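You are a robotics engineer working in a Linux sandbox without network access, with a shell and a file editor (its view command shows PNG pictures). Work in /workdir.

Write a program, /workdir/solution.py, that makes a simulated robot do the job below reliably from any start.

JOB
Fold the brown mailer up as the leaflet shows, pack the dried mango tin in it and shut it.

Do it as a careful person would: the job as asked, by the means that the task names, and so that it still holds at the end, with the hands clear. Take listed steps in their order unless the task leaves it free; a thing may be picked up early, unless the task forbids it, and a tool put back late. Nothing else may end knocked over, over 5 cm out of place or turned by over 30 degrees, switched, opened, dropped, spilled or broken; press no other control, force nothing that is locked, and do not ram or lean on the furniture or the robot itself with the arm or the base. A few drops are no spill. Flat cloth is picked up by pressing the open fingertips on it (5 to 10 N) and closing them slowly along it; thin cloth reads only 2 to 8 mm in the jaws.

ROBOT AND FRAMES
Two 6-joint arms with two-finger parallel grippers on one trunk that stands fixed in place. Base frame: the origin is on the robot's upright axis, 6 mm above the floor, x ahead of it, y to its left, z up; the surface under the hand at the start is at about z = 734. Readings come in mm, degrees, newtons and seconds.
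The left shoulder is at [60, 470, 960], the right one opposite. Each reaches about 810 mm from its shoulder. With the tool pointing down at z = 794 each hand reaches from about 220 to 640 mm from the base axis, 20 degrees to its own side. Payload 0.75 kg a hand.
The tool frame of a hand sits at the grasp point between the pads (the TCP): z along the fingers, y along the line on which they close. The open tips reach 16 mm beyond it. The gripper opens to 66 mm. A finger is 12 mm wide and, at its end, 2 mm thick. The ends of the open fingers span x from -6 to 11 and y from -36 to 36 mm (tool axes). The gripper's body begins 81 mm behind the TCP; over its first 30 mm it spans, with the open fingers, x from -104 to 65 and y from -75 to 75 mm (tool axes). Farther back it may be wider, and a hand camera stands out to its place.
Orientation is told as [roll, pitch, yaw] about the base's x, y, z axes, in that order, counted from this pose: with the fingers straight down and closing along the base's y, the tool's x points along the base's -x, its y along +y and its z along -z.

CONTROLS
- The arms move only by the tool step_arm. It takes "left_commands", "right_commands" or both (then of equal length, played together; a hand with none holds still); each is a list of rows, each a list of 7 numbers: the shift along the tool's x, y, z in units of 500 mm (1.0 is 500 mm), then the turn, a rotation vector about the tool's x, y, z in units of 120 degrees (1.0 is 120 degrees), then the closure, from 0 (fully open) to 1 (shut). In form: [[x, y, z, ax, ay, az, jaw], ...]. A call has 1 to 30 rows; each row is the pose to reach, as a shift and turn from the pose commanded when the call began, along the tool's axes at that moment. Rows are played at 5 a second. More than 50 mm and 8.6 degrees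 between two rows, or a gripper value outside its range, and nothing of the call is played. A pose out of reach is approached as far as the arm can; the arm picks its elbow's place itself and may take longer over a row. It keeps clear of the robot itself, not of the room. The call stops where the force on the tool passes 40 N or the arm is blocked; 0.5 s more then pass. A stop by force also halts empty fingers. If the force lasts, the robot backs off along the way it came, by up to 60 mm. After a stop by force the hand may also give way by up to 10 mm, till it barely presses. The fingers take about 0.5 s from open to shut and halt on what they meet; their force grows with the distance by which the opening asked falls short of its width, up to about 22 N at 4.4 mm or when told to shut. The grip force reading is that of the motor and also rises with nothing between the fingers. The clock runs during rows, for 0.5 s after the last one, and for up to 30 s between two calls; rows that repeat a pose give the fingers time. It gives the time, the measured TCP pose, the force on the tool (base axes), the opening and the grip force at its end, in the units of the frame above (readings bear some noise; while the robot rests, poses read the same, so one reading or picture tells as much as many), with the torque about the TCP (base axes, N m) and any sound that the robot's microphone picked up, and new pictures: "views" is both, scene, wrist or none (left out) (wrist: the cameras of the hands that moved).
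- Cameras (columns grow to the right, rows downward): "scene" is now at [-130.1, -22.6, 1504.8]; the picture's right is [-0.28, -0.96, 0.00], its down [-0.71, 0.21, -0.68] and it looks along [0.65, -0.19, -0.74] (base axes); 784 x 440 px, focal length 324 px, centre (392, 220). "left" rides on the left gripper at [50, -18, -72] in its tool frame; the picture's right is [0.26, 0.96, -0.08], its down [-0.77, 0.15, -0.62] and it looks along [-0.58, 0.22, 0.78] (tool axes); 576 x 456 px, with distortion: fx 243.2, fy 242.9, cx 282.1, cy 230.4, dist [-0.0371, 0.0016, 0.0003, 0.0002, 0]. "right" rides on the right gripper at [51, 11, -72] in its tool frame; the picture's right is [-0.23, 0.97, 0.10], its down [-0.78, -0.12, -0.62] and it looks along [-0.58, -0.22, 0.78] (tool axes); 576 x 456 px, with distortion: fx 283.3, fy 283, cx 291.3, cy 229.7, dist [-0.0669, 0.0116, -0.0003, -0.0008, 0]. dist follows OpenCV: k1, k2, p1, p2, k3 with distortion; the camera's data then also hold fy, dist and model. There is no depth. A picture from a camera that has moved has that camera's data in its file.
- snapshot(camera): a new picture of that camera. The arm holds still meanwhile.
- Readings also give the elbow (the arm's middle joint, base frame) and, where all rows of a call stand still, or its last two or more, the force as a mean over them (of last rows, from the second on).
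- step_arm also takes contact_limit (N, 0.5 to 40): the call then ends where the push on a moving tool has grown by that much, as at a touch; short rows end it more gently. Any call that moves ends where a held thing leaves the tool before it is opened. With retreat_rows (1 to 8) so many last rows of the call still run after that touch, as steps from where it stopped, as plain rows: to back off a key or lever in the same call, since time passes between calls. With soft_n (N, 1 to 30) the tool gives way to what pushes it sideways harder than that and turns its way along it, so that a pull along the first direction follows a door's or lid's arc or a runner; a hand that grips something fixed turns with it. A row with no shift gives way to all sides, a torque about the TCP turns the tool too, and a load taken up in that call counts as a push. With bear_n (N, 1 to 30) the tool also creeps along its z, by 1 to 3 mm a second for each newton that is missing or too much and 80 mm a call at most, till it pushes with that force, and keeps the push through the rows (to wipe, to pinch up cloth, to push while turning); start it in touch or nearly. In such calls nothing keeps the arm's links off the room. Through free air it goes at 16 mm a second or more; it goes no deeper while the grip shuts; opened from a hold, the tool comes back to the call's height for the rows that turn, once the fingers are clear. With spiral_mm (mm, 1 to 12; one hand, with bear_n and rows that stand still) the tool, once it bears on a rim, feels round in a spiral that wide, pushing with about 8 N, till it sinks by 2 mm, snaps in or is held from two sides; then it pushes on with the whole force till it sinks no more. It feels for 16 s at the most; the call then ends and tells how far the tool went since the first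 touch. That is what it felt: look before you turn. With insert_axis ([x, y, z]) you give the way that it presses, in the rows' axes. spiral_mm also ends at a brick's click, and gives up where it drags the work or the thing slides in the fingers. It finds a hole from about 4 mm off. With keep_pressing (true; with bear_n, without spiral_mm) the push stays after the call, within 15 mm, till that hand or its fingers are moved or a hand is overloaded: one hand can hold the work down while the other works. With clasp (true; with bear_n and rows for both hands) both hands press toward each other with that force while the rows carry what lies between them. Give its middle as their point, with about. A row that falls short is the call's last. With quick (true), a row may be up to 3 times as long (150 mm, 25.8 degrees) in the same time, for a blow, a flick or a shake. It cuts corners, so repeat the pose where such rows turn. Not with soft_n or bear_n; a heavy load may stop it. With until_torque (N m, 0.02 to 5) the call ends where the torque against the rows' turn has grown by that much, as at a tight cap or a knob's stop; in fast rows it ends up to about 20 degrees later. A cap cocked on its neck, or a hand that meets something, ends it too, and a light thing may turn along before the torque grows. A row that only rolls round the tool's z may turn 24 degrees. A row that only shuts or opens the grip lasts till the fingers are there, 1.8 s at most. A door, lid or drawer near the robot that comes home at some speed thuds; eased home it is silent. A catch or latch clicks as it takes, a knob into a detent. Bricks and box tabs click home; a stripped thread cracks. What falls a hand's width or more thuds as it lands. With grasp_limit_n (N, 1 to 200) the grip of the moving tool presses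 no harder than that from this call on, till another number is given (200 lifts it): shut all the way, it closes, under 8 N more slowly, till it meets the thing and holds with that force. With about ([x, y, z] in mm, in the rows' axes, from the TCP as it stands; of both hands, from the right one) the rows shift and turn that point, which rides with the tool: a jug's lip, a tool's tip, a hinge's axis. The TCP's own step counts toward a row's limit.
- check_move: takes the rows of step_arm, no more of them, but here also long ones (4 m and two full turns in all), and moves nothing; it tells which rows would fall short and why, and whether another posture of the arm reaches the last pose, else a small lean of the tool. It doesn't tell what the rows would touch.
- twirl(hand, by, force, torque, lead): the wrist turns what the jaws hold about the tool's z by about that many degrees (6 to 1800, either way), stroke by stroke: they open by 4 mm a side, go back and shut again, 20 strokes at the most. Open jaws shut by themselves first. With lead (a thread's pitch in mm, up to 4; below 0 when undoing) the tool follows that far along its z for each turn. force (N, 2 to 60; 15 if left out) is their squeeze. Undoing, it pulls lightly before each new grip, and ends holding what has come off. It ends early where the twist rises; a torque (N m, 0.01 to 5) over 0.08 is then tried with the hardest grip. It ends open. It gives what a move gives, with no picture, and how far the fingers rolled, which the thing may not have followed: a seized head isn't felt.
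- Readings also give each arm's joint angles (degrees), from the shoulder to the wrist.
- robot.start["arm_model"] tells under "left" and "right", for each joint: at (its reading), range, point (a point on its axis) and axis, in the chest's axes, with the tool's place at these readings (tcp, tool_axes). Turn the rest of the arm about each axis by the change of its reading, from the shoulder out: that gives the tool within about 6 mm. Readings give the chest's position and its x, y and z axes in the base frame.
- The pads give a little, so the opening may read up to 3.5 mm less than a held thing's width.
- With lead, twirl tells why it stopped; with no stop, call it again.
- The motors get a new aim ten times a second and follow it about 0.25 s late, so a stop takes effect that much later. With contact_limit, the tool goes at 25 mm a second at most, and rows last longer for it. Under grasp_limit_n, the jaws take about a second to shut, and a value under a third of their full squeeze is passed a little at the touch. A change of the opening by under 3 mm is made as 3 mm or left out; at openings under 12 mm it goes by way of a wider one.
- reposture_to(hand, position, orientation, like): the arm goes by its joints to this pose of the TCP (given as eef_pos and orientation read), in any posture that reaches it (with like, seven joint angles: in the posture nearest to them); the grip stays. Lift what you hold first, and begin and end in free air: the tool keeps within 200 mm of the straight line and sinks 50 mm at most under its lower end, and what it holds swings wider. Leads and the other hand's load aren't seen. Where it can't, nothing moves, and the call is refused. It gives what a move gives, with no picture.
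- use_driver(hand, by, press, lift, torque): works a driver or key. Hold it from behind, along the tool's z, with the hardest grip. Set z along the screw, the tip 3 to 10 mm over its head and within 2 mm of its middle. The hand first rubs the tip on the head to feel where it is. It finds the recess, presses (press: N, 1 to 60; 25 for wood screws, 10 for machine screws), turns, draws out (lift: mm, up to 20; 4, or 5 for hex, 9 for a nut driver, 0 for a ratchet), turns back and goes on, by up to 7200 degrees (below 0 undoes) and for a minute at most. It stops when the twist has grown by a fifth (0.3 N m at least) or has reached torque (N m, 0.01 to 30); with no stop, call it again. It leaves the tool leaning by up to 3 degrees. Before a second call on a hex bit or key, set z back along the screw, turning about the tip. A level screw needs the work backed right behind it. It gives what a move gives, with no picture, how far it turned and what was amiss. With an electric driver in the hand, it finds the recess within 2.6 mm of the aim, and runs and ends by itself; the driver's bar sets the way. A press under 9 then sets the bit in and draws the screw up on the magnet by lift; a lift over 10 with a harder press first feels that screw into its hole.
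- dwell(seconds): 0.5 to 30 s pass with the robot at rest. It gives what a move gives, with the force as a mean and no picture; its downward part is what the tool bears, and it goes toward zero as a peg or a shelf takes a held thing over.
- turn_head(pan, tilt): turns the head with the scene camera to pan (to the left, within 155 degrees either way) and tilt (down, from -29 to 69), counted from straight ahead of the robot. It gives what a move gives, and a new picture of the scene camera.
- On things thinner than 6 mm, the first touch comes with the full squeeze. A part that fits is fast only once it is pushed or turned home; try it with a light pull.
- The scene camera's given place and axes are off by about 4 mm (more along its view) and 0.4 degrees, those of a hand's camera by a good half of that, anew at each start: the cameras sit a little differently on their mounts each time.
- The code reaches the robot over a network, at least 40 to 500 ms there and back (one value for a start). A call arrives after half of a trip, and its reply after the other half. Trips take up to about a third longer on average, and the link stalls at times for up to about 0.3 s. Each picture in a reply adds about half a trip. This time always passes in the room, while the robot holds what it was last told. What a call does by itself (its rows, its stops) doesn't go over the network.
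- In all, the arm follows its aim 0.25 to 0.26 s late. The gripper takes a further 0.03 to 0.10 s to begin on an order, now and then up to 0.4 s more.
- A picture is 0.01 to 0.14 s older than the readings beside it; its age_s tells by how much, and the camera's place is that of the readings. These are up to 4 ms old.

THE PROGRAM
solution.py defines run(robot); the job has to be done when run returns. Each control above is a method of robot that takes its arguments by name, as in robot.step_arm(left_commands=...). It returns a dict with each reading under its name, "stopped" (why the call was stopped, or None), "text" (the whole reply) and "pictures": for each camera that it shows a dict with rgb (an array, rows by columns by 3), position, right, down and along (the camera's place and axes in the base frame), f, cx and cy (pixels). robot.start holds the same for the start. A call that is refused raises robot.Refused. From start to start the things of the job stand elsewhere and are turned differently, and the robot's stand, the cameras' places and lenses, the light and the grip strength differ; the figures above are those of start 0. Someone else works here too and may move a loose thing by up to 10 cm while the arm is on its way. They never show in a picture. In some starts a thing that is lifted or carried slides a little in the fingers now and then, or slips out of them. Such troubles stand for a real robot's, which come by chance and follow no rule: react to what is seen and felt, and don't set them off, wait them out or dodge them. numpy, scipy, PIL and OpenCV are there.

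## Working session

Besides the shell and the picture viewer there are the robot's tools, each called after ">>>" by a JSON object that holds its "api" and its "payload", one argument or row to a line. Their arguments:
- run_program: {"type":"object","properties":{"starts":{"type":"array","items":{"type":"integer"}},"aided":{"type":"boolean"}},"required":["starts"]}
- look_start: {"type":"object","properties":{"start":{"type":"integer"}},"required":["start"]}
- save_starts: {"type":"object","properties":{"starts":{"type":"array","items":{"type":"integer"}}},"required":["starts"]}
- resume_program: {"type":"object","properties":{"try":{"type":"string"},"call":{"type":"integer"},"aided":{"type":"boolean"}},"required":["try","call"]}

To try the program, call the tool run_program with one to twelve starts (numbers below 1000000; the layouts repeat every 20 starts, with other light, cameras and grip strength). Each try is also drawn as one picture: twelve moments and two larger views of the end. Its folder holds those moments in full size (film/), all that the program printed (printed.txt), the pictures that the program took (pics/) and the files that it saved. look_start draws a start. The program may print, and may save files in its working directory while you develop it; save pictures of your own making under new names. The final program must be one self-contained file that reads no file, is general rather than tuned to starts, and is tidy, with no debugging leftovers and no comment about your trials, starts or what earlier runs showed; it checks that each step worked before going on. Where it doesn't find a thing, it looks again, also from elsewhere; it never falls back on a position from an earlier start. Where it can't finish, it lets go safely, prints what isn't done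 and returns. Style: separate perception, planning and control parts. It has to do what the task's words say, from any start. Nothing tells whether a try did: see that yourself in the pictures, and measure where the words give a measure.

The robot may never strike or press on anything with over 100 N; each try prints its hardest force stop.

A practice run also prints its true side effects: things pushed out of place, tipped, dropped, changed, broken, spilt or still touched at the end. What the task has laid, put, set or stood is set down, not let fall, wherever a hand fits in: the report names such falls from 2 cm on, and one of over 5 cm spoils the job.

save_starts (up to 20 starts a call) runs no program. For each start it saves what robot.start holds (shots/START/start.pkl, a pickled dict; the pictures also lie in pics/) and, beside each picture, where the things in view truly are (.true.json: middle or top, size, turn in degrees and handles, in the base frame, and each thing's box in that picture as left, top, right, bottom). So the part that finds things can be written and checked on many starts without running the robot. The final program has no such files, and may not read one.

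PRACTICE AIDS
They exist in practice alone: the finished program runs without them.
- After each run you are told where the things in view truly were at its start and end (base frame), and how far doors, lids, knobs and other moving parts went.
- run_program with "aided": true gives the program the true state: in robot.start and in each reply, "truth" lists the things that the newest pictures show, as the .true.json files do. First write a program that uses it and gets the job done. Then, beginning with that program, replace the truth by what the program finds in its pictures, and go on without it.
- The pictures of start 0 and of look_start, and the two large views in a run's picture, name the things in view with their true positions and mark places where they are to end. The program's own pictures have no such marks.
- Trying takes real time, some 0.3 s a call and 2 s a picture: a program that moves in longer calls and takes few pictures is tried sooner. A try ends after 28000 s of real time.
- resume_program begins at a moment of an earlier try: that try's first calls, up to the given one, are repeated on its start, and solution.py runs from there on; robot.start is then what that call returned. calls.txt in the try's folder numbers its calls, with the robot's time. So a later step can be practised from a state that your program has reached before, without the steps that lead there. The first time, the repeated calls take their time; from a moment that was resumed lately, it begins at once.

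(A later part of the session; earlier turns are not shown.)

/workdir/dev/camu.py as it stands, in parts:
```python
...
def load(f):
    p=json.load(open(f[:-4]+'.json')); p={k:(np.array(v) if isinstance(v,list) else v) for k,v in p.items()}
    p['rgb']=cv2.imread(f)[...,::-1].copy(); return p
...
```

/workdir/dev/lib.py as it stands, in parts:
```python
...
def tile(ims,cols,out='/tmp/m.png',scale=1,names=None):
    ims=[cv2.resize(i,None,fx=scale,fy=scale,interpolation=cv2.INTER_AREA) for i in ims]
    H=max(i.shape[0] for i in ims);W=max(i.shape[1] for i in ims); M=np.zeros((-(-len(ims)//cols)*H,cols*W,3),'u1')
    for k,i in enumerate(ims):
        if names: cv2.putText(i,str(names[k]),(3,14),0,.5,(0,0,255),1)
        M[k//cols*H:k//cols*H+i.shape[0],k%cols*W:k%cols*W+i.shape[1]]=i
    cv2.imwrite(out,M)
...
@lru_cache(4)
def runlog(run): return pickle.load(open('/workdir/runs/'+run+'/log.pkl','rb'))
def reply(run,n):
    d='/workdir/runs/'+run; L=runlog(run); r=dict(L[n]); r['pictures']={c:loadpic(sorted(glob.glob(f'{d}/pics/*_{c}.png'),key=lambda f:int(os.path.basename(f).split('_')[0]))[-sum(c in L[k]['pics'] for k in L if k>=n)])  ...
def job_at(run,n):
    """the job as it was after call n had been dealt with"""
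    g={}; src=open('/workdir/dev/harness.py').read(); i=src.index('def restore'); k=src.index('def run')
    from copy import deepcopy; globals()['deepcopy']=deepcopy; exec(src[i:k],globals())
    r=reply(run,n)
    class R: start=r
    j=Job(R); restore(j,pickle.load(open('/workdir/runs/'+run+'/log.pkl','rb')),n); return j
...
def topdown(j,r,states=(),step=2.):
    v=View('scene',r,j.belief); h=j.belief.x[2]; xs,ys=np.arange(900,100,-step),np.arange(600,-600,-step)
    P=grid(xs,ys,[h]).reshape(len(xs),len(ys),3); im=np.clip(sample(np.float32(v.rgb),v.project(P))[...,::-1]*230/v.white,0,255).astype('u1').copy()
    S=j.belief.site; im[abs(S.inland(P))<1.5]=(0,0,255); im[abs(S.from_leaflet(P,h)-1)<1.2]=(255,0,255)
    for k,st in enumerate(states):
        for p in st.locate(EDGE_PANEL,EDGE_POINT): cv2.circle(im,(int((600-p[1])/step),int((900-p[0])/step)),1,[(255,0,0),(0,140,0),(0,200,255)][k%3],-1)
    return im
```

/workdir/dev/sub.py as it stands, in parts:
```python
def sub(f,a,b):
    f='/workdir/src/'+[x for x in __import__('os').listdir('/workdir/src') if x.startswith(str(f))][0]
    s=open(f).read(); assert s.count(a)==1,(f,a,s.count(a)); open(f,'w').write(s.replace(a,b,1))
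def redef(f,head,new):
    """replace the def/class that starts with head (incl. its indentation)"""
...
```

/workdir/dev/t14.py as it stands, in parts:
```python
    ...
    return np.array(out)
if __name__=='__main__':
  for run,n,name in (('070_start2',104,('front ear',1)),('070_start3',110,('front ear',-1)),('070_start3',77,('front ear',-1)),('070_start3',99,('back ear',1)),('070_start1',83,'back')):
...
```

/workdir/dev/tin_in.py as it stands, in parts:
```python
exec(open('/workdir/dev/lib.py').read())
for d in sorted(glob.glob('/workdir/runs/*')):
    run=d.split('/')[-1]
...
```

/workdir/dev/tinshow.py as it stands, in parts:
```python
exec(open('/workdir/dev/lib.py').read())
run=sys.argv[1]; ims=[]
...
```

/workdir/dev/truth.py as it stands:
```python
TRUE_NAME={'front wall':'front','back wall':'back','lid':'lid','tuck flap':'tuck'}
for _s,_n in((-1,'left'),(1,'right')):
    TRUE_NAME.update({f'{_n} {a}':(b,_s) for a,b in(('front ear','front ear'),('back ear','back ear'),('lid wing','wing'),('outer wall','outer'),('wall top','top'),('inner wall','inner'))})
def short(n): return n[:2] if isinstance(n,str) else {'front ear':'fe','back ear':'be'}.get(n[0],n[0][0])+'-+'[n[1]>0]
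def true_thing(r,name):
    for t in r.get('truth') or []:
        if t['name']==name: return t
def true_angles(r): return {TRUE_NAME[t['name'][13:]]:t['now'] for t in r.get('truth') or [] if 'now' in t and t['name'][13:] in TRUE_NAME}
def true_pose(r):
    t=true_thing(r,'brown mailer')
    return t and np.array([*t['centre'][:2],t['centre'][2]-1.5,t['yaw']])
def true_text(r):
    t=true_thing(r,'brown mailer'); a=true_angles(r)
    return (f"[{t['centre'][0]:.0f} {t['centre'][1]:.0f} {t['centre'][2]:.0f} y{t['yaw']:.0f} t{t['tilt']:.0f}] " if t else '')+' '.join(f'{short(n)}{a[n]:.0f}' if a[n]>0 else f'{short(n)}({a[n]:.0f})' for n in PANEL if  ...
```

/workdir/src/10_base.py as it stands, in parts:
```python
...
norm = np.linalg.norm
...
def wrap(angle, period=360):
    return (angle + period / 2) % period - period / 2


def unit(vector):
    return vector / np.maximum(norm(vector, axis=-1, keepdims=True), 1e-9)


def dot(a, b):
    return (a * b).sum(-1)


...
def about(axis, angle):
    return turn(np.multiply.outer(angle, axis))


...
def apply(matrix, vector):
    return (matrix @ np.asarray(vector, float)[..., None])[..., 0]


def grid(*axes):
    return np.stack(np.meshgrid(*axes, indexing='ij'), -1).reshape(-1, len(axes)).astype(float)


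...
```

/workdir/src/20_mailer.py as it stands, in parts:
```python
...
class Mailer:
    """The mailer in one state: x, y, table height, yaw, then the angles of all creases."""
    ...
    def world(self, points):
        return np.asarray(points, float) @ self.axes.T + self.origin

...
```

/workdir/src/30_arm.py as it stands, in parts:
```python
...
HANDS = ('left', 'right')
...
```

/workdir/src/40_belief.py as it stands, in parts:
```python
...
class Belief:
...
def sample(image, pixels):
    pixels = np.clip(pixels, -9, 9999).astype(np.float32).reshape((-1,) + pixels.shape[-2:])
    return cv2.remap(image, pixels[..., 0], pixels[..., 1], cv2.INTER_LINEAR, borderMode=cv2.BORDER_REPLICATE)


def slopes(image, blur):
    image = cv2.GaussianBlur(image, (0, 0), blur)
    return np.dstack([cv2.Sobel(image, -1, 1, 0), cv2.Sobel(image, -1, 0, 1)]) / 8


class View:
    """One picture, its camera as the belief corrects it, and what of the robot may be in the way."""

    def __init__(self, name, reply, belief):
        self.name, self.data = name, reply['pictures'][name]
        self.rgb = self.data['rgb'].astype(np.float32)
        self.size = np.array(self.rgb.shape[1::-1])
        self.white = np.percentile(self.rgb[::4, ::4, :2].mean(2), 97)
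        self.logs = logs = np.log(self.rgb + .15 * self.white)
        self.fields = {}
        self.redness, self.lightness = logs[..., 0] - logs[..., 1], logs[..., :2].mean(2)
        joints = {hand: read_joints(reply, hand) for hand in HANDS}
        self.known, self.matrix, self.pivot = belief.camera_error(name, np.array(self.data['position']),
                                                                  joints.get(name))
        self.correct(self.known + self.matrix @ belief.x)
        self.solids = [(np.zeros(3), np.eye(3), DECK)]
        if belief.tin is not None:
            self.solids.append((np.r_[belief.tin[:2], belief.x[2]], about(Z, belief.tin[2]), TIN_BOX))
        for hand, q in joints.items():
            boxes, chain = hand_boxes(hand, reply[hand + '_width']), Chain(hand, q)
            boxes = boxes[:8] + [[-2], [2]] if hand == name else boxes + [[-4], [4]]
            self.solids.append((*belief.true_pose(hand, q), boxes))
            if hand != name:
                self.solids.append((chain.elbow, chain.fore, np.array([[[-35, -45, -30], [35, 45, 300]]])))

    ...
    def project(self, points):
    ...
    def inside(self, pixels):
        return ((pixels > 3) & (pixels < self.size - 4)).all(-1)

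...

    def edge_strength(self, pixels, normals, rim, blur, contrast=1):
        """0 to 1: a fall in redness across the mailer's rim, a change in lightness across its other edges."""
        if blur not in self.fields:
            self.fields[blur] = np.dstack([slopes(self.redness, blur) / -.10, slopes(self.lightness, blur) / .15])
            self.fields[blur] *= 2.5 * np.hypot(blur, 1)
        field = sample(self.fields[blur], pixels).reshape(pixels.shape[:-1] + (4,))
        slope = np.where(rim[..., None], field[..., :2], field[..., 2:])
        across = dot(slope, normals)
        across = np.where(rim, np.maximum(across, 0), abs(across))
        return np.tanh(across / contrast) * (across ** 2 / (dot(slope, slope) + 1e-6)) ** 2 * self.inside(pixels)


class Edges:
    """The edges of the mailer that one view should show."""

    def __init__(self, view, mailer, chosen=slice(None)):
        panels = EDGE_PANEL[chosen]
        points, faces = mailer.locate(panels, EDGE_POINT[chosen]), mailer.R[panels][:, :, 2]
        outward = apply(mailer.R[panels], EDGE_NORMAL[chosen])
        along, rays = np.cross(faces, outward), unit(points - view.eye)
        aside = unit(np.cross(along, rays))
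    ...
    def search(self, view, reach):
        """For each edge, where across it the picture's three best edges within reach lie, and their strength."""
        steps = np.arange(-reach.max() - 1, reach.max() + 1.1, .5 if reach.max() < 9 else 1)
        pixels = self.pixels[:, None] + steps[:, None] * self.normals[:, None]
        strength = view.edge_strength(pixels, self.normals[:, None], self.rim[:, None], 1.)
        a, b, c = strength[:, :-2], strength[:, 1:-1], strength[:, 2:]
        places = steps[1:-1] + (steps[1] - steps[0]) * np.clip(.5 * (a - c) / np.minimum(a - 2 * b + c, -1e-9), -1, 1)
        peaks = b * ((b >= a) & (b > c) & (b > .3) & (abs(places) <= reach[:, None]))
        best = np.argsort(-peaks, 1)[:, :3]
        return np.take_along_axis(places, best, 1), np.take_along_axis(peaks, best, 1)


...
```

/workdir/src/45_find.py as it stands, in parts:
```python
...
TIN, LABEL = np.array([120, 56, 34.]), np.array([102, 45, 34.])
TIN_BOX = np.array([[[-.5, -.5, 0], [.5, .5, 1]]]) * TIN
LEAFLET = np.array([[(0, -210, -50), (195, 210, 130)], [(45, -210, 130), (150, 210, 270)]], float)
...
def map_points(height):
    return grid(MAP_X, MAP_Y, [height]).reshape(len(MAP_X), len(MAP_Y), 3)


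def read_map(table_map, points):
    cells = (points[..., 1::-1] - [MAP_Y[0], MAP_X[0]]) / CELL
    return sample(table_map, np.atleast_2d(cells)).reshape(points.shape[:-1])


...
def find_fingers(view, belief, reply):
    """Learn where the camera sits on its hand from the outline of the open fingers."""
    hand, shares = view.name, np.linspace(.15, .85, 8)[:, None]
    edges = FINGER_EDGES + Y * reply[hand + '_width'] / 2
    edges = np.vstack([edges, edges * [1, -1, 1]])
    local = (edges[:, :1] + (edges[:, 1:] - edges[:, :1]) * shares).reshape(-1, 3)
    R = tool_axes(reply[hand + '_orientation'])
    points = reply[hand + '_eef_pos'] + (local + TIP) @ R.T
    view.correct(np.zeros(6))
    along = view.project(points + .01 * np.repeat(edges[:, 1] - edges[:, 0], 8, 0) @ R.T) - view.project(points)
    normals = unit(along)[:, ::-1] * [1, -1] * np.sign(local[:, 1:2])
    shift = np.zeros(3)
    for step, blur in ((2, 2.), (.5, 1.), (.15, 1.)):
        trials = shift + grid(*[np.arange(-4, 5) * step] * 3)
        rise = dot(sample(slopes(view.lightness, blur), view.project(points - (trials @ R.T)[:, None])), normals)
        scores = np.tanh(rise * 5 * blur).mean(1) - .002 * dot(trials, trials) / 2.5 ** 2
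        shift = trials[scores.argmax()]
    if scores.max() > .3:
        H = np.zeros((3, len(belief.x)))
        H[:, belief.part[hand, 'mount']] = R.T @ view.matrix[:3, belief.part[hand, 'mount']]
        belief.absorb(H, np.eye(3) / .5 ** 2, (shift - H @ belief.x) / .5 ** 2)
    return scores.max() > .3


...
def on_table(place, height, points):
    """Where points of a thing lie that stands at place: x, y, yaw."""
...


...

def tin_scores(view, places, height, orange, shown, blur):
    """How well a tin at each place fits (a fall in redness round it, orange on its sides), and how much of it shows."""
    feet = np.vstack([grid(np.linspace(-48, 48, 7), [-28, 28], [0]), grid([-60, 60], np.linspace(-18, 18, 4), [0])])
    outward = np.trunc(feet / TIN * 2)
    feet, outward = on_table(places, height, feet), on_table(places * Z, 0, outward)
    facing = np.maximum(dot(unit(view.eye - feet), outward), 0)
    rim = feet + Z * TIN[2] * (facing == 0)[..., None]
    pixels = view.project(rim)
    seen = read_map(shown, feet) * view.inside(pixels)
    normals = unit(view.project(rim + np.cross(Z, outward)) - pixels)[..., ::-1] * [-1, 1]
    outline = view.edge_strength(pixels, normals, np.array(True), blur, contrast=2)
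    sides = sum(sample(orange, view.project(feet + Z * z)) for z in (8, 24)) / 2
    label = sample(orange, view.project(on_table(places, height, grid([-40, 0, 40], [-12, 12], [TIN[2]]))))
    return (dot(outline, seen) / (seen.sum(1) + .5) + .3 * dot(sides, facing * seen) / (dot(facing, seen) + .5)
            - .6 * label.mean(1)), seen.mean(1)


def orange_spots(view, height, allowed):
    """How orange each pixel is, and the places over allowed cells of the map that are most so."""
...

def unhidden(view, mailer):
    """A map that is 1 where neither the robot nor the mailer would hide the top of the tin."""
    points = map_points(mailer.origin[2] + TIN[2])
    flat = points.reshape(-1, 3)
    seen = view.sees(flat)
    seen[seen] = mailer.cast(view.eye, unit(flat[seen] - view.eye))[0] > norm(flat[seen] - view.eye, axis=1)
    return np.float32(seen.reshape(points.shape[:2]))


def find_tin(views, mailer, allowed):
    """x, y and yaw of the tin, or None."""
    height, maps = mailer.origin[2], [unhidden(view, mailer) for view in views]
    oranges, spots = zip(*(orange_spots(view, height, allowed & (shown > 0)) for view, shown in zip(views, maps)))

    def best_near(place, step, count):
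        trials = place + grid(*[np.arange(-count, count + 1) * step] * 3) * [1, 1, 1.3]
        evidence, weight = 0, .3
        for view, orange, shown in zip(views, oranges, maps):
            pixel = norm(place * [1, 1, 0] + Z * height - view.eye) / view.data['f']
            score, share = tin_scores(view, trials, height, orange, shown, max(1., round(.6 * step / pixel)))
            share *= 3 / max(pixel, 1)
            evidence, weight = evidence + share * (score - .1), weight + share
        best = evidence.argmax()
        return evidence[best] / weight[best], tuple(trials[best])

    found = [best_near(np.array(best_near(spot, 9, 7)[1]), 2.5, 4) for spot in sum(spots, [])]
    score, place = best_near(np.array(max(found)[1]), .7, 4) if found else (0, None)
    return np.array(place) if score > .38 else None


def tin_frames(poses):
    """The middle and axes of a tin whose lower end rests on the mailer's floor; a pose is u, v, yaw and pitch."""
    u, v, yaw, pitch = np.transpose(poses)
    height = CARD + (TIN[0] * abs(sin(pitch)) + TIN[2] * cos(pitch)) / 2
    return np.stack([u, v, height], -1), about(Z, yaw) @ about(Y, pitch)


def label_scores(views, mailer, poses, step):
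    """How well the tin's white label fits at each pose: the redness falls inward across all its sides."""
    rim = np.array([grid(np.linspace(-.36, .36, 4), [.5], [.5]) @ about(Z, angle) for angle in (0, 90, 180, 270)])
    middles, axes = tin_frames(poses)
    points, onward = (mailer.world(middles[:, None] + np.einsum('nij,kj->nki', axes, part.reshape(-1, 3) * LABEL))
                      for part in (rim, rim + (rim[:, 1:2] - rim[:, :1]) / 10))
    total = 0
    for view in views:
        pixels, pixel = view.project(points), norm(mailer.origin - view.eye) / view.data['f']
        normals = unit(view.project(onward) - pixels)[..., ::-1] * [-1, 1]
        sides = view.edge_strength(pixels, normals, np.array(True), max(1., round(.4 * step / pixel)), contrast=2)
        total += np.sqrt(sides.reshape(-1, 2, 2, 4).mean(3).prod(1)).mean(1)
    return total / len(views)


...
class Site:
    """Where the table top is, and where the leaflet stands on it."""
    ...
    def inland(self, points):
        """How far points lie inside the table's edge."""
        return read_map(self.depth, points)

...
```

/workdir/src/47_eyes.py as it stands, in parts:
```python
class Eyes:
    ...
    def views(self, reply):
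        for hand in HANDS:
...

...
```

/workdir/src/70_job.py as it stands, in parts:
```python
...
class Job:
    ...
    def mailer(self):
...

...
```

View /tmp/m.png

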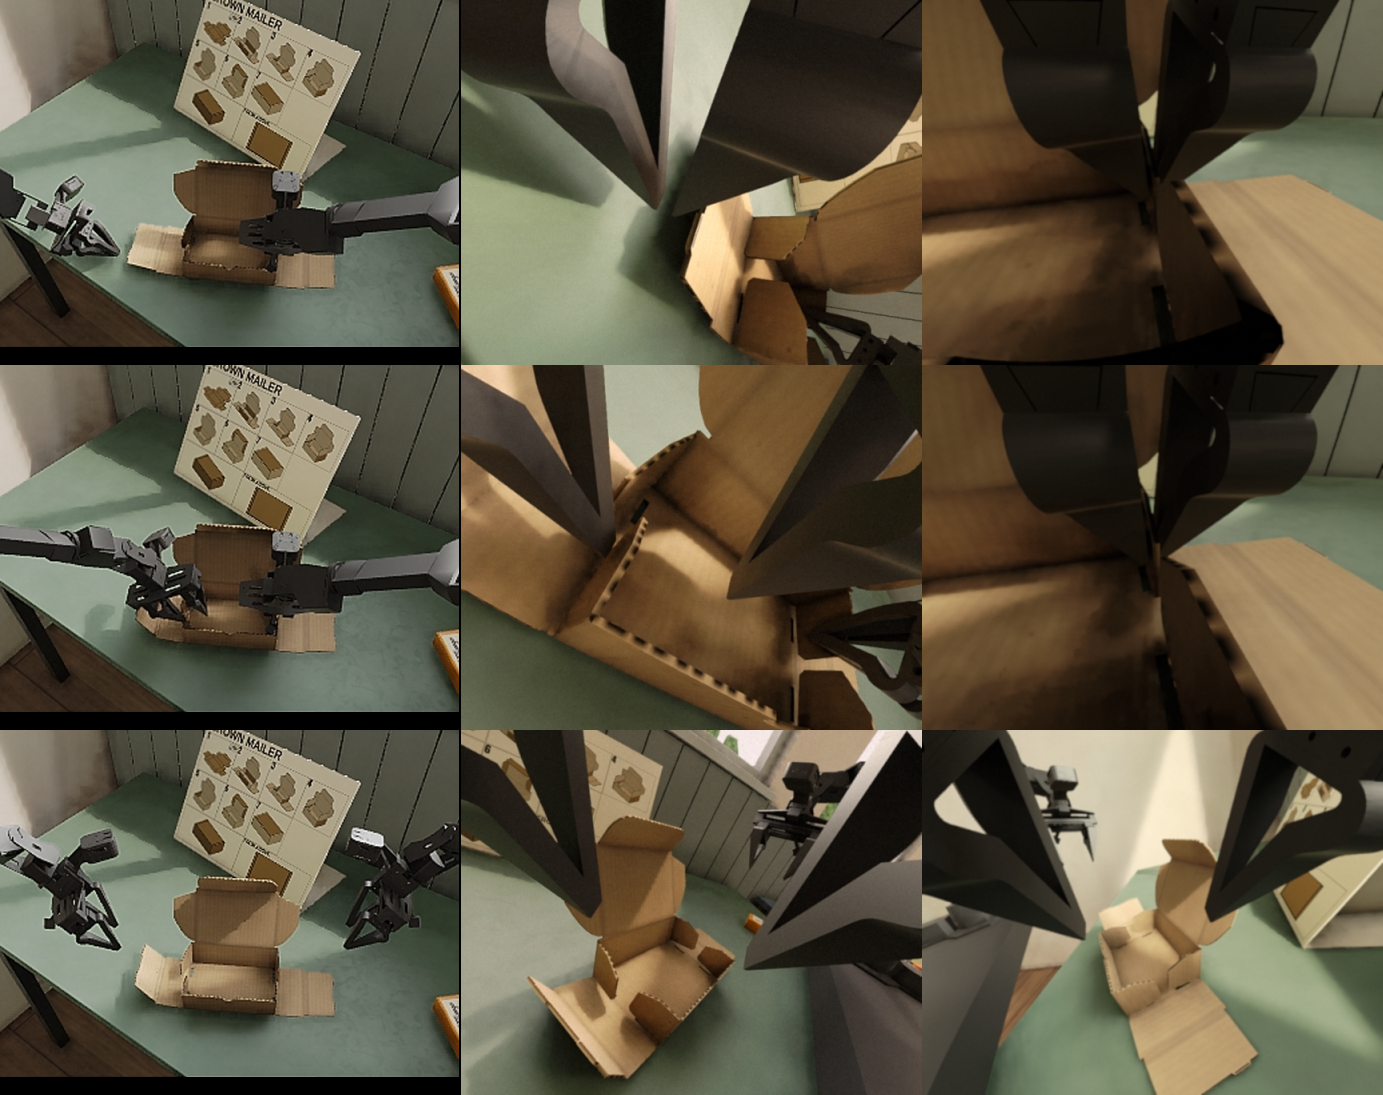

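```bash
cd /workdir && cat dev/tinshow.py; ls dev; cat > /tmp/a.py <<'E'
exec(open('/workdir/dev/lib.py').read())
run='114_start126'; L=runlog(run)
n=[k for k in range(236,240) if L[k]['pics']][0]; print(n, L[n-1]['state'][0]['tin'], L[n]['state'][0]['tin'])
j=job_at(run,n); r=reply(run,n); j.belief.tin=None; views=j.eyes.views(r); m=j.mailer; h=m.origin[2]
print('inland',j.belief.site.inland(np.array([[558,-355,0.],[165,-77,0]])))
for v in views:
    sh=unhidden(v,m); o,sp=orange_spots(v,h,j.belief.site.free&(sh>0)); print(v.name,sp,tin_scores(v,np.array([[558,-355,142.],L[n]['state'][0]['tin']]),h,o,sh,2.))
tile([topdown(j,reply(run,3))],1)
E
python3 /tmp/a.py
```

```text
exec(open('/workdir/dev/lib.py').read())
run=sys.argv[1]; ims=[]
def box(im,v,place,h,col):
    P=v.project(tin_corners(np.array(place,float),h))
    for a,b in ((0,1),(2,3),(4,5),(6,7),(0,2),(2,6),(6,4),(4,0),(1,3),(3,7),(7,5),(5,1)):
        W=tin_corners(np.array(place,float),h); Q=v.project(W[a]+(W[b]-W[a])*np.linspace(0,1,12)[:,None])
        cv2.polylines(im,[np.int32(Q.round())],False,col,1)
for n in map(int,sys.argv[2:]):
    j=job_at(run,n); r=reply(run,n); t=true_thing(r,'dried mango tin')
    for c in ('scene','left','right'):
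        v=View(c,r,j.belief); im=r['pictures'][c]['rgb'][...,::-1].copy()
        box(im,v,[*t['centre'][:2],t['yaw']],j.belief.x[2],(0,200,0))
        if j.belief.tin is not None: box(im,v,j.belief.tin,j.belief.x[2],(255,0,0))
        ims.append(im[:,104:680].copy() if c=='scene' else im[::-1,::-1].copy())
tile(ims,3,scale=.8)
base0.py
brief.py
camu.py
crop.py
ctl0.py
drops.py
e_back.py
e_side.py
exp0.py
fits.pkl
full.py
grasps.py
harness.py
kin0.py
last.sh
lib.py
maps.py
meanimg.py
mk.sh
model0.py
mont.py
outline.py
over.py
parks.py
pics.py
pre_side.py
resid.py
seg.sh
show.py
slips.py
st.py
steps.sh
sub.py
survey.py
t1.py
t10.py
t11.py
t12.py
t13.py
t14.py
t15.py
t16.py
t2.py
t20.py
t21.py
t3.py
t4.py
t5.py
t6.py
t7.py
t8.py
t9.py
tin_in.py
tinshow.py
tr.py
truth.py
variants.py
237 [ 559.   -350.    -37.82] [164.8  -81.5  -76.31]
inland [141.23 -33.78]
scene [array([ 525., -310.,    0.]), array([410.,  80.,   0.]), array([ 320., -555.,    0.])] (array([0.61, 0.  ]), array([0.84, 0.  ], dtype=float32))
left [array([190., -30.,   0.]), array([385., -15.,   0.]), array([ 375., -525.,    0.])] (array([-0.28,  0.84]), array([0.  , 0.41], dtype=float32))
right [array([ 525., -365.,    0.]), array([ 440., -510.,    0.])] (array([0.09, 0.  ]), array([0.85, 0.  ], dtype=float32))
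```

View /tmp/m.png

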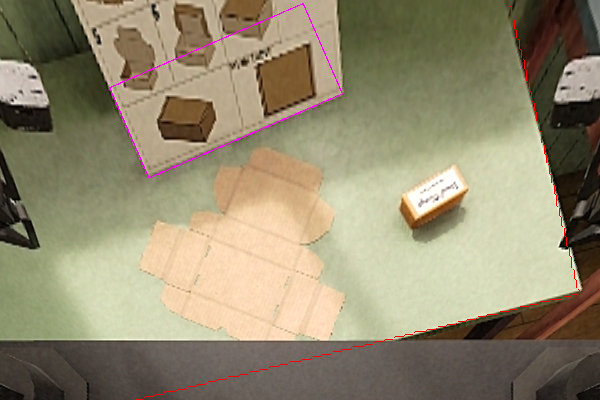

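```bash
cd /workdir && cat > /tmp/a.py <<'E'
exec(open('/workdir/dev/lib.py').read())
import inspect
src=open('/workdir/src/45_find.py').read(); i=src.index('def find_tin('); k=src.index('def tin_frames')
exec(src[i:k].replace("    score, place = best_near(np.array(max","    print([(round(a,2),np.round(b)) for a,b in found])\n    score, place = best_near(np.array(max"))
run='114_start126'; n=237
j=job_at(run,n); r=reply(run,n); j.belief.tin=None; views=j.eyes.views(r); m=j.mailer; h=m.origin[2]
find_tin(views,m,j.belief.site.free)
v=views[2]; sh=unhidden(v,m); o,sp=orange_spots(v,h,j.belief.site.free&(sh>0))
T=np.array([558,-355,142.])+grid(*[np.arange(-12,13,1.5)]*3); s,_=tin_scores(v,T,h,o,sh,2.); print(s.max(),T[s.argmax()], v.white)
f=lambda a:cv2.cvtColor(np.uint8(np.clip(a,0,255)),cv2.COLOR_GRAY2BGR)
tile([r['pictures']['right']['rgb'][...,::-1].copy(),f(v.redness*400+100),f(o*255),f((v.logs[...,0]-v.logs[...,2])*250)],4,scale=.6)
E
python3 /tmp/a.py
```

```text
[(np.float64(0.48), array([ 556., -350.,  -38.])), (np.float64(0.07), array([386.,  62.,   0.])), (np.float64(0.09), array([ 372., -582.,   12.])), (np.float64(0.51), array([166., -84., -75.])), (np.float64(0.09), array([388.,  -6.,   0.])), (np.float64(0.16), array([ 433., -566.,   12.])), (np.float64(0.45), array([ 556., -351.,  -38.])), (np.float64(0.18), array([ 472., -555.,   18.]))]
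0.6263797019537728 [ 556.5 -350.5  142. ] 228.0
```

View /tmp/m.png

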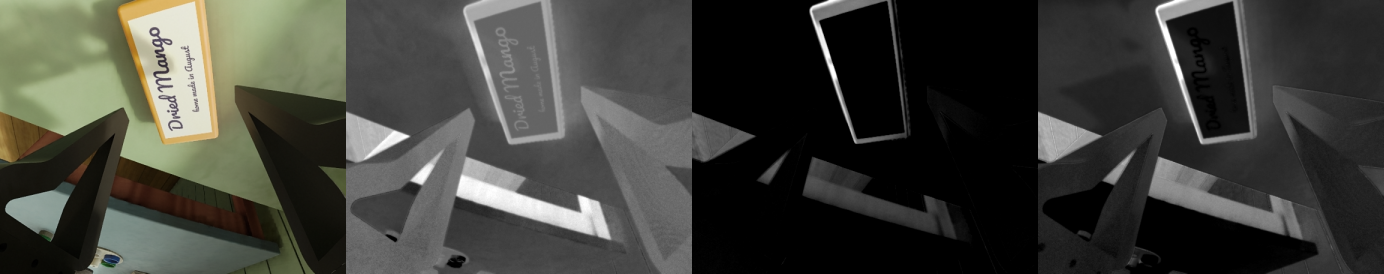

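```bash
cd /workdir && cat > dev/tinset.py <<'E'
exec(open('/workdir/dev/lib.py').read())
rng=np.random.default_rng(0); out=[]; seen=set()
for d in sorted(glob.glob('/workdir/runs/*'))[::-1]:
    run=d.split('/')[-1]; st=run.split('start')[1]
    if int(run[:3])<86 or not os.path.exists(d+'/log.pkl'): continue
    L=runlog(run)
    if 0 not in L or st in seen or len(L)<100 or 'truth' not in L[0]: continue
    seen.add(st); kinds={'hover':[],'watch':[],'survey':[],'none':[]}; last=None
    for n in L:
        r=L[n]
        if len(r['pics'])<3 or n==0 or 'state' not in r or not r['state'][0]['site'] or len(r['state'][0]['x'])!=len(Belief().x): continue
        t=true_thing(r,'dried mango tin'); m=Mailer(r['state'][0]['x'])
        if m['lid']>85: kinds['none'].append((n,None)); continue
        if t is None or t['centre'][2]>m.origin[2]+22 or norm(t['centre'][:2]-m.origin[:2])<150: continue
        place=np.r_[t['centre'][:2],t['yaw']]
        near=min(norm(np.array(r[h+'_eef_pos'])-t['centre']) for h in HANDS)
        high=min(r[h+'_eef_pos'][2] for h in HANDS)>m.origin[2]+150
        k='survey' if not kinds['survey'] else 'hover' if near<90 else 'watch' if high else None
        if k: kinds[k].append((n,place))
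    for k,c in (('survey',1),('hover',3),('watch',2),('none',1)):
        for i in rng.permutation(len(kinds[k]))[:c]:
            n,place=kinds[k][i]; r=reply(run,n); b=dict(r.pop('state')[0]); b['P']=None; b['tin']=None; r.pop('call',0)
            out.append((run,n,k,place,r,b))
pickle.dump(out,open('/tmp/tinset.pkl','wb')); print(len(out),Counter(o[2] for o in out),sorted(map(int,seen)))
E
python3 dev/tinset.py; cat > dev/tineval.py <<'E'
exec(open('/workdir/dev/lib.py').read())
from multiprocessing import Pool
cv2.setNumThreads(1)
D=pickle.load(open('/tmp/tinset.pkl','rb'))
src=open('/workdir/src/45_find.py').read(); i=src.index('def find_tin('); k=src.index('def tin_frames')
exec(re.sub(r'\n    return np.array\(place\) if .*',"\n    return score, place, found",src[i:k]))
def setup(i):
    run,n,kind,place,r,b=D[i]; B=Belief(); B.__dict__.update(b); B.site=Site.__new__(Site); B.site.__dict__.update(b['site']); B.tin_at_tray=None
    return B,[View(c,r,B) for c in ('scene',)+HANDS]
def one(i):
    run,n,kind,place,r,b=D[i]; B,views=setup(i); t=time.process_time()
    score,p,found=find_tin(views,B.mailer,B.site.free); t=time.process_time()-t
    far=lambda q: place is None or norm((q-place)[:2])>15 or abs(wrap(q[2]-place[2],180))>8
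    good=max([s for s,q in found if not far(q)]+([score] if p is not None and not far(p) else []),default=0)
    bad=max([s for s,q in found if far(q)]+([score] if p is not None and far(p) else []),default=0)
    return good,bad,(None if p is None or place is None else wrap(np.array(p)-place,np.array([1e4,1e4,180]))),t
if __name__=='__main__':
    R=Pool(2).map(one,range(len(D))); pickle.dump(R,open('/tmp/tinres.pkl','wb'))
    for kind in ('survey','hover','watch','none'):
        I=[i for i in range(len(D)) if D[i][2]==kind]; g=np.array([R[i][0] for i in I]); b=np.array([R[i][1] for i in I])
        e=np.array([R[i][2] for i in I if R[i][0]>max(R[i][1],.3)]).reshape(-1,3)
        print(kind,len(I),'good',np.percentile(g,[0,5,25,50,75]),'bad',np.percentile(b,[50,75,95,100]),'rms',np.sqrt((e**2).mean(0)) if len(e) else '', 't %.1f'%np.mean([R[i][3] for i in I]))
        if kind!='none': print('   lowest',[(i,round(float(R[i][0]),2)) for i in sorted(I,key=lambda i:R[i][0])[:6]])
        print('   false',[(i,round(float(R[i][1]),2),round(float(R[i][0]),2)) for i in sorted(I,key=lambda i:-R[i][1])[:5]])
E
export OMP_NUM_THREADS=1 OPENBLAS_NUM_THREADS=1; time python3 dev/tineval.py
```

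```text
204 Counter({'hover': 83, 'watch': 62, 'survey': 31, 'none': 28}) [0, 1, 2, 3, 4, 5, 6, 7, 8, 9, 10, 11, 12, 13, 14, 18, 19, 27, 28, 35, 37, 40, 41, 42, 43, 44, 51, 57, 77, 124, 126]
survey 31 good [0.32 0.48 0.67 0.71 0.75] bad [0.04 0.14 0.19 0.32] rms [3.55 3.74 0.83] t 1.3
   lowest [(12, 0.32), (111, 0.45), (38, 0.5), (85, 0.52), (0, 0.61), (150, 0.63)]
   false [(124, 0.32, 0.77), (0, 0.23, 0.61), (131, 0.16, 0.79), (144, 0.15, 0.73), (198, 0.15, 0.67)]
hover 83 good [0.38 0.48 0.59 0.66 0.7 ] bad [0.13 0.18 0.32 0.53] rms [3.36 4.06 0.59] t 1.3
   lowest [(40, 0.38), (41, 0.44), (39, 0.46), (180, 0.47), (181, 0.48), (1, 0.48)]
   false [(1, 0.53, 0.48), (34, 0.33, 0.71), (172, 0.32, 0.75), (194, 0.32, 0.62), (193, 0.32, 0.59)]
watch 62 good [0.   0.   0.4  0.55 0.68] bad [0.14 0.25 0.49 0.69] rms [3.93 6.31 2.27] t 1.5
   lowest [(4, 0.0), (5, 0.0), (48, 0.0), (49, 0.0), (55, 0.0), (56, 0.0)]
   false [(142, 0.69, 0.69), (141, 0.53, 0.0), (4, 0.51, 0.0), (155, 0.49, 0.0), (195, 0.48, 0.37)]
none 28 good [0. 0. 0. 0. 0.] bad [0.47 0.5  0.61 0.65] rms  t 1.6
   false [(149, 0.65, 0.0), (30, 0.62, 0.0), (203, 0.61, 0.0), (177, 0.52, 0.0), (50, 0.52, 0.0)]
real	2m29.430s
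user	4m42.102s
sys	0m6.295s
```

```bash
cd /workdir && cat dev/sub.py && cat dev/tin_in.py | head -30 && python3 - <<'E'
exec(open('/workdir/dev/sub.py').read())
s=open('/workdir/src/40_belief.py').read()
i=s.index('    def edge_strength'); k=s.index('class Edges')
s=s[:i]+'''    def slope(self, cue, pixels, blur):
        """The gradient of a cue, scaled to the height of the step that would give it."""
        if (cue, blur) not in self.fields:
            self.fields[cue, blur] = slopes(self.cues[cue], blur) * 2.5 * np.hypot(blur, 1)
        return sample(self.fields[cue, blur], pixels).reshape(pixels.shape) * self.inside(pixels)[..., None]

    def card_edge(self, pixels, normals, rim, blur):
        """0 to 1: a fall in redness across the mailer's rim, a change in lightness across its other edges."""
        fall, change = self.slope('redness', pixels, blur) / -.10, self.slope('lightness', pixels, blur) / .15
        return steepness(np.where(rim[..., None], fall, change * np.sign(dot(change, normals))[..., None]), normals)

    def orange_edge(self, points, along, blur):
        """0 to 1: how clearly the tin's orange ends at these points, lying to the left of the directions along."""
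        pixels = self.project(points)
        normals = unit(self.project(points + along) - pixels)[..., ::-1] * [1, -1]
        return steepness(self.slope('warmth', pixels, blur) / .3, normals)


'''+s[k:]
s=s.replace('''class View:''','''def steepness(slope, normals):
    across = np.maximum(dot(slope, normals), 0)
    return np.tanh(across) * (across ** 2 / (dot(slope, slope) + 1e-6)) ** 2


class View:''')
s=s.replace('''        self.logs = logs = np.log(self.rgb + .15 * self.white)
        self.fields = {}
        self.redness, self.lightness = logs[..., 0] - logs[..., 1], logs[..., :2].mean(2)
''','''        self.logs, self.fields = np.log(self.rgb + .15 * self.white), {}
        red, green, blue = cv2.split(self.logs)
        self.cues = {'redness': red - green, 'warmth': red - blue, 'lightness': (red + green) / 2}
''')
s=s.replace('view.edge_strength(','view.card_edge(')
open('/workdir/src/40_belief.py','w').write(s)
s=open('/workdir/src/45_find.py').read()
s=s.replace("slopes(view.lightness, blur)","slopes(view.cues['lightness'], blur)")
i=s.index('def tin_scores'); k=s.index('def unhidden')
s=s[:i]+'''def tin_scores(view, places, height, shown, blur):
    """How clearly the orange ends at the outline and at the label of a tin at each place, and how much of it shows."""
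    feet, along = on_table(places, height, TIN_RIM * TIN * [1, 1, 0]), on_table(places * Z, 0, TIN_RIM_ALONG)
    averted = dot(view.eye - feet, np.cross(along, Z)) < 0
    outline = view.orange_edge(feet + Z * TIN[2] * averted[..., None], along, blur)
    label = view.orange_edge(on_table(places, height, TIN_RIM * LABEL), -along, blur)
    seen = read_map(shown, feet)
    return np.sqrt(dot(outline, seen) * dot(label, seen)) / (seen.sum(1) + 2), seen.mean(1)


def orange_spots(view, height, allowed):
    """The places over allowed cells of the map where the picture is most orange."""
    rgb, cells = view.rgb / view.white, map_points(height + TIN[2] / 2)
    orange = 1.5 * rgb[..., 0] - .5 * rgb[..., 1] - 1.7 * rgb[..., 2]
    pixels, spots = view.project(cells), []
    strength = (sample(cv2.GaussianBlur(orange, (0, 0), 1), pixels) * view.inside(pixels) * allowed).ravel()
    cells, least = cells.reshape(-1, 3), max(.05, .3 * strength.max())
    while len(spots) < 3 and strength.max() > least:
        spots.append(cells[strength.argmax()] * [1, 1, 0])
        strength[norm((cells - spots[-1])[:, :2], axis=1) < 130] = 0
    return spots


'''+s[k:]
s=s.replace('''    oranges, spots = zip(*(orange_spots(view, height, allowed & (shown > 0)) for view, shown in zip(views, maps)))
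''','''    spots = [orange_spots(view, height, allowed & (shown > 0)) for view, shown in zip(views, maps)]
''').replace("for view, orange, shown in zip(views, oranges, maps):","for view, shown in zip(views, maps):").replace("trials, height, orange, shown,","trials, height, shown,")
s=s.replace('''TIN_BOX = ''','''TIN_RIM = np.vstack([grid(np.linspace(-.38, .38, 5), [-.5], [1]) @ about(Z, angle) for angle in (0, 90, 180, 270)])
TIN_RIM_ALONG = np.cross(Z, np.round(TIN_RIM * 1.1))
TIN_BOX = ''')
open('/workdir/src/45_find.py','w').write(s)
E
export OMP_NUM_THREADS=1 OPENBLAS_NUM_THREADS=1; time python3 dev/tineval.py
```

```text
def sub(f,a,b):
    f='/workdir/src/'+[x for x in __import__('os').listdir('/workdir/src') if x.startswith(str(f))][0]
    s=open(f).read(); assert s.count(a)==1,(f,a,s.count(a)); open(f,'w').write(s.replace(a,b,1))
def redef(f,head,new):
    """replace the def/class that starts with head (incl. its indentation)"""
    import re
    f='/workdir/src/'+[x for x in __import__('os').listdir('/workdir/src') if x.startswith(str(f))][0]
    L=open(f).read().split('\n'); I=[i for i,l in enumerate(L) if l.startswith(head)]; assert len(I)==1,(head,I); i=I[0]
    ind=len(head)-len(head.lstrip()); j=i+1
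    while j<len(L) and (not L[j].strip() or len(L[j])-len(L[j].lstrip())>ind): j+=1
    while not L[j-1].strip(): j-=1
    if not new:
        while j<len(L) and not L[j].strip(): j+=1
    open(f,'w').write('\n'.join(L[:i]+(new.strip('\n').split('\n') if new else [])+L[j:]))
exec(open('/workdir/dev/lib.py').read())
for d in sorted(glob.glob('/workdir/runs/*')):
    run=d.split('/')[-1]
    if run<'080' or not os.path.exists(d+'/log.pkl'): continue
    txt=open(d+'/printed.txt').read(); k=re.search(r'STEP #(\d+) \d+s shut the lid',txt)
    if not k: continue
    n=int(k.group(1))
    try: j=job_at(run,n)
    except Exception as e: print(run,e); continue
    r=reply(run,n); j.belief.tin=None
    if len(r['pictures'])<3: continue
    t=true_thing(r,'dried mango tin'); V=j.eyes.views(r); f=find_tin_at_tray(V,j.mailer)
    print(run,n,t and (j.mailer.local(np.array(t['centre']))[:2].round(),round(wrap(t['yaw']-j.mailer.yaw,180))),None if f is None else (f,label_scores(V,j.mailer,f[None],1)))
    n=int(re.search(r'STEP #(\d+) \d+s pack the tin',txt).group(1)); j=job_at(run,n); V=j.eyes.views(reply(run,n)); _ls=label_scores
    def label_scores(*a): global LAST; LAST=_ls(*a); return LAST
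    find_tin_at_tray(V,j.mailer); print('   empty',LAST,end=''); label_scores=_ls
survey 31 good [0.23 0.31 0.42 0.47 0.52] bad [0.   0.03 0.08 0.11] rms [2.73 3.59 0.75] t 1.2
   lowest [(12, 0.23), (111, 0.29), (85, 0.33), (38, 0.34), (150, 0.35), (0, 0.4)]
   false [(72, 0.11, 0.51), (91, 0.08, 0.52), (124, 0.08, 0.47), (131, 0.06, 0.5), (198, 0.06, 0.48)]
hover 83 good [0.39 0.45 0.51 0.57 0.61] bad [0.04 0.07 0.17 0.3 ] rms [3.37 3.97 0.47] t 1.1
   lowest [(40, 0.39), (41, 0.4), (113, 0.44), (39, 0.44), (127, 0.45), (181, 0.46)]
   false [(1, 0.3, 0.5), (7, 0.23, 0.65), (8, 0.22, 0.66), (61, 0.18, 0.57), (60, 0.18, 0.58)]
watch 62 good [0.   0.   0.22 0.31 0.37] bad [0.04 0.17 0.27 0.36] rms [3.04 5.23 1.27] t 1.4
   lowest [(4, 0.0), (48, 0.0), (55, 0.0), (56, 0.0), (63, 0.0), (115, 0.0)]
   false [(142, 0.36, 0.36), (55, 0.28, 0.0), (141, 0.28, 0.28), (182, 0.27, 0.0), (5, 0.25, 0.37)]
none 28 good [0. 0. 0. 0. 0.] bad [0.12 0.16 0.22 0.39] rms  t 1.4
   false [(149, 0.39, 0.0), (110, 0.25, 0.0), (184, 0.18, 0.0), (30, 0.17, 0.0), (156, 0.17, 0.0)]
real	2m12.028s
user	4m12.569s
sys	0m5.039s
```

```bash
cd /workdir && cat > dev/tinview.py <<'E'
exec(open('/workdir/dev/tineval.py').read().replace("__name__=='__main__'","0"))
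ims=[];names=[]
for i in map(int,sys.argv[1:]):
    B,views=setup(i); score,p,found=find_tin(views,B.mailer,B.site.free); place=D[i][3]; h=B.x[2]
    far=lambda q: place is None or norm((q-place)[:2])>15 or abs(wrap(q[2]-place[2],180))>8
    s,q=max([f for f in found if far(f[1])],default=(0,None))
    if s<.15: s,q=score,p
    q=np.array(q); print(i,D[i][:3],place,'shown',q,round(s,2),'inland',B.site.inland(q),[np.ravel(tin_scores(v,q[None],h,unhidden(v,B.mailer),1.)) for v in views])
    for v in views:
        c=v.project(np.r_[q[:2],h+17]); k=np.clip(norm(np.r_[q[:2],h]-v.eye)/v.data['f']*1.1,.5,4)
        M=np.array([[k,0,110-k*c[0]],[0,k,110-k*c[1]]]); im=cv2.warpAffine(v.data['rgb'][...,::-1].copy(),M,(220,220),flags=cv2.INTER_CUBIC)
        for pt in v.project(on_table(q,h,TIN_RIM*TIN)): cv2.circle(im,tuple(np.int32(M@np.r_[pt,1])),1,(255,0,0),-1)
        ims.append(im); names.append(i)
tile(ims,6,names=names)
E
python3 dev/tinview.py 149 142 55 141 182 1 7 110 12 111
```

```text
149 ('090_start14', 244, 'none') None shown [128.5  -17.5   -3.25] 0.39 inland -51.019386 [array([0., 0.]), array([0.6 , 0.25]), array([0.65, 0.25])]
142 ('090_start18', 23, 'watch') [ 523. -270. -168.] shown [ 527.  -284.5   13. ] 0.36 inland 235.46875 [array([0.37, 0.22]), array([0.54, 1.  ]), array([0., 0.])]
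55 ('109_start51', 98, 'watch') [ 603. -330. -125.] shown [ 617.   -369.5   -31.85] 0.28 inland 97.03165 [array([0., 0.]), array([0.52, 0.55]), array([0., 0.])]
141 ('090_start18', 107, 'watch') [ 532. -276. -166.] shown [ 535.5  -291.     14.95] 0.28 inland 229.0625 [array([0.4 , 0.25]), array([0.47, 0.6 ]), array([0., 0.])]
182 ('087_start9', 149, 'watch') [ 559. -281.  177.] shown [ 584.5 -311.5   88.4] 0.27 inland 298.94116 [array([0.64, 0.3 ]), array([0., 0.]), array([0., 0.])]
1 ('114_start126', 237, 'hover') [ 558. -355.  142.] shown [127.   -59.5    8.45] 0.3 inland -66.81445 [array([0., 0.]), array([0.56, 0.26]), array([0., 0.])]
7 ('114_start124', 284, 'hover') [ 340. -183.   90.] shown [ 311. -160.    0.] 0.23 inland 172.51456 [array([0.22, 0.83]), array([0.46, 0.34]), array([0.26, 0.71])]
110 ('095_start6', 251, 'none') None shown [131.   -80.5    8.45] 0.24 inland -68.09279 [array([0., 0.]), array([0.51, 0.25]), array([0., 0.])]
12 ('110_start77', 3, 'survey') [235. -58. -24.] shown [236.   -58.   -25.22] 0.23 inland 20.9375 [array([0.45, 0.6 ]), array([0.17, 0.04]), array([0., 0.])]
111 ('094_start11', 3, 'survey') [278.   7. 145.] shown [279.8    9.3  -33.28] 0.29 inland 93.9048 [array([0.46, 1.  ]), array([0.36, 0.65]), array([0.46, 0.59])]
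```

View /tmp/m.png

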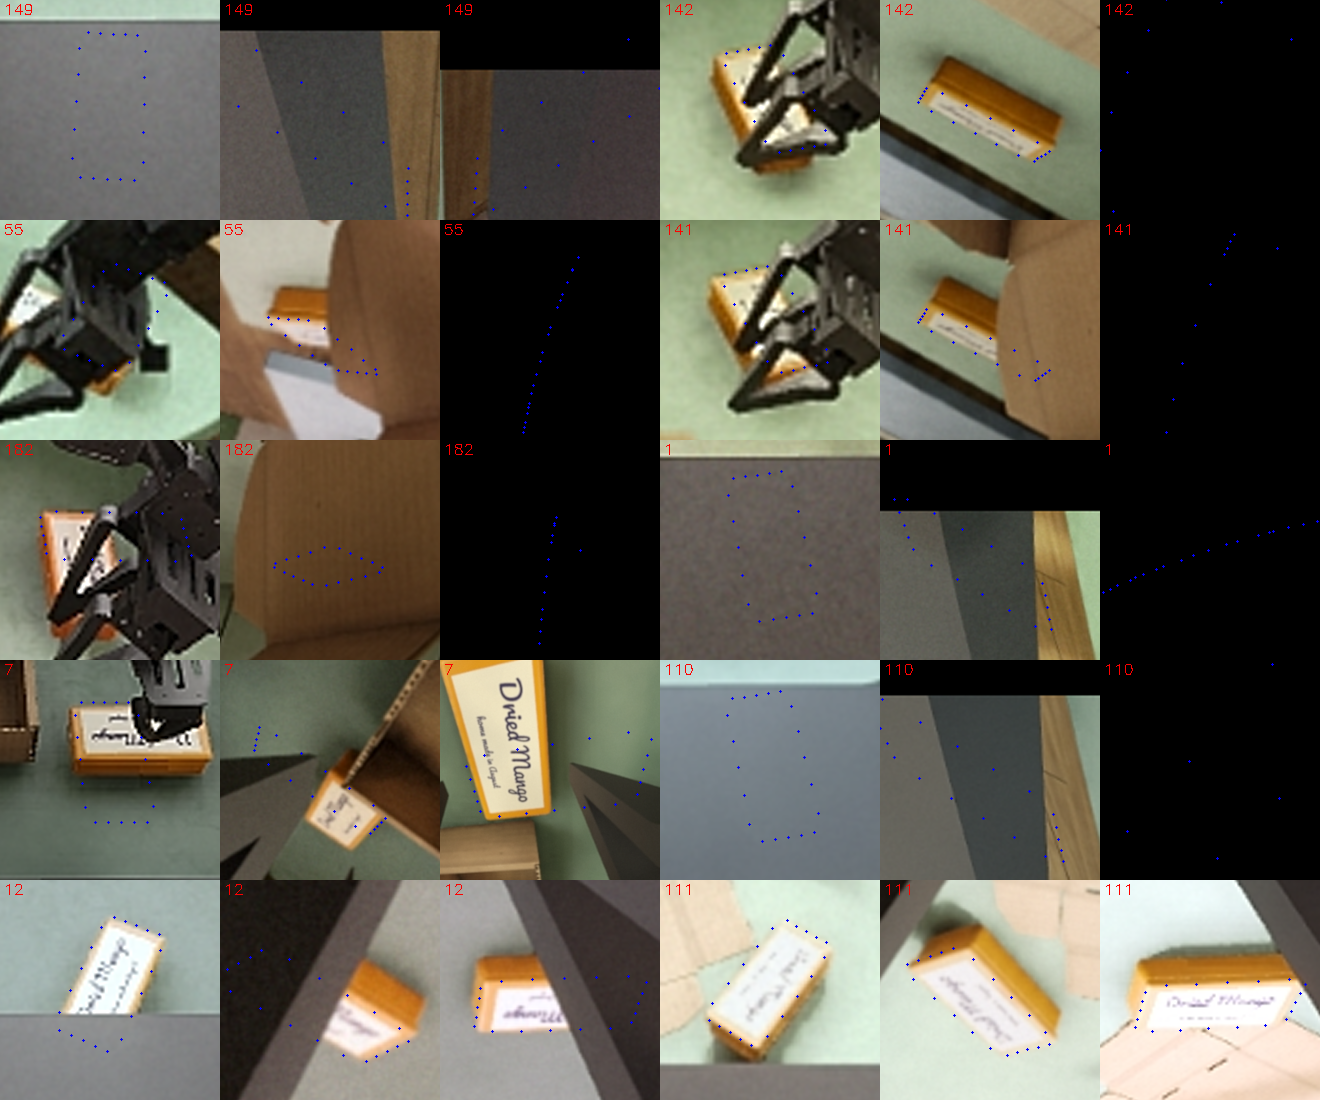

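```bash
cd /workdir && python3 - <<'E'
exec(open('/workdir/dev/sub.py').read())
sub(45,'''        best = evidence.argmax()
        return evidence[best] / weight[best], tuple(trials[best])''','''        evidence *= read_map(np.float32(allowed), trials)
        best = evidence.argmax()
        return evidence[best] / weight[best], tuple(trials[best])''')
sub(45,"if score > .38 else None","if score > .17 else None")
redef(45,'def label_scores','''
def label_scores(views, mailer, poses, step):
    """How well the tin's white label fits at each pose: the orange ends on all its sides."""
    middles, axes = tin_frames(poses)
    points = mailer.world(middles[:, None] + apply(axes[:, None], (TIN_RIM - Z / 2) * LABEL))
    along, total = apply(axes[:, None], -TIN_RIM_ALONG) @ mailer.axes.T, 0
    for view in views:
        pixel = norm(mailer.origin - view.eye) / view.data['f']
        sides = view.orange_edge(points, along, max(1., round(.4 * step / pixel)))
        total += np.sqrt(sides.reshape(len(poses), 2, 2, -1).mean(3).prod(1)).mean(1)
    return total / len(views)
''')
E
sed -i "s/if run<'080'/if run<'090'/" dev/tin_in.py; export OMP_NUM_THREADS=1 OPENBLAS_NUM_THREADS=1; python3 dev/tin_in.py 2>&1 | sed 's/array//g; s/  */ /g' | cut -c1-120
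```

```text
090_start1 242 (([-2., -3.]), 0) (([-2., -4., 0., 0.]), ([0.96]))
 empty [0.14]090_start14 236 (([ 2., -3.]), 1) (([ 3., -4., 1., 0.]), ([0.97]))
 empty [0.17]090_start18 238 (([-5., -4.]), 0) (([-2., -3., 0., 0.]), ([0.96]))
 empty [0.14]090_start19 254 (([-0., -6.]), 0) (([ 3., -4., 0., 0.]), ([0.93]))
 empty [0.16]090_start5 231 (([-2., -6.]), -1) (([-4., -6., -1., 0.]), ([0.97]))
 empty [0.12]094_start0 263 (([-6., -0.]), 0) (([-3., -5., 0., 0.]), ([0.96]))
 empty [0.16]094_start11 279 (([ 3., -4.]), -1) (([ 3., -3., 0., 0.]), ([0.94]))
 empty [0.15]095_start6 243 (([ 1., -1.]), 0) (([ 1., -4., 0., 0.]), ([0.96]))
 empty [0.16]102_start27 304 (([-7., -6.]), -2) (([-3., -7., -2., -1.]), ([0.95]))
 empty [0.14]102_start28 303 (([-3., -2.]), 0) (([ 0., -6., 0., -1.]), ([0.95]))
 empty [0.13]102_start57 265 (([ 4., -8.]), -1) (([ 4., -4., -1., 0.]), ([0.95]))
 empty [0.1]102_start7 279 (([-2., -7.]), -1) (([ 1., -6., -1., -1.]), ([0.88]))
 empty [0.13]102_start8 292 (([-4., -4.]), 1) (([-3., -6., 0., -1.]), ([0.95]))
 empty [0.15]106_start57 266 (([ 2., -18.]), -1) (([ 2., -15., -1., 0.]), ([0.97]))
 empty [0.1]109_start35 234 (([-5., -2.]), 0) (([ 0., -4., 0., 0.]), ([0.94]))
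 empty [0.11]109_start41 234 (([-2., -3.]), 1) (([ 0., -4., 0., -1.]), ([0.94]))
 empty [0.15]109_start51 257 (([ 2., -10.]), -1) (([-3., -5., -1., 0.]), ([0.96]))
 empty [0.13]110_start37 258 (([-8., -2.]), -1) (([-5., -3., -1., 0.]), ([0.96]))
 empty [0.15]110_start40 251 (([-2., 1.]), 1) (([ 1., -5., 0., 1.]), ([0.92]))
 empty [0.17]110_start42 241 (([-5., -3.]), 0) (([-3., -3., 0., 0.]), ([0.97]))
 empty [0.13]110_start43 242 (([ 0., -4.]), 2) (([ 2., -5., 2., 0.]), ([0.95]))
 empty [0.15]110_start44 246 (([-1., -9.]), 1) (([ 2., -7., 0., -1.]), ([0.95]))
 empty [0.15]
```

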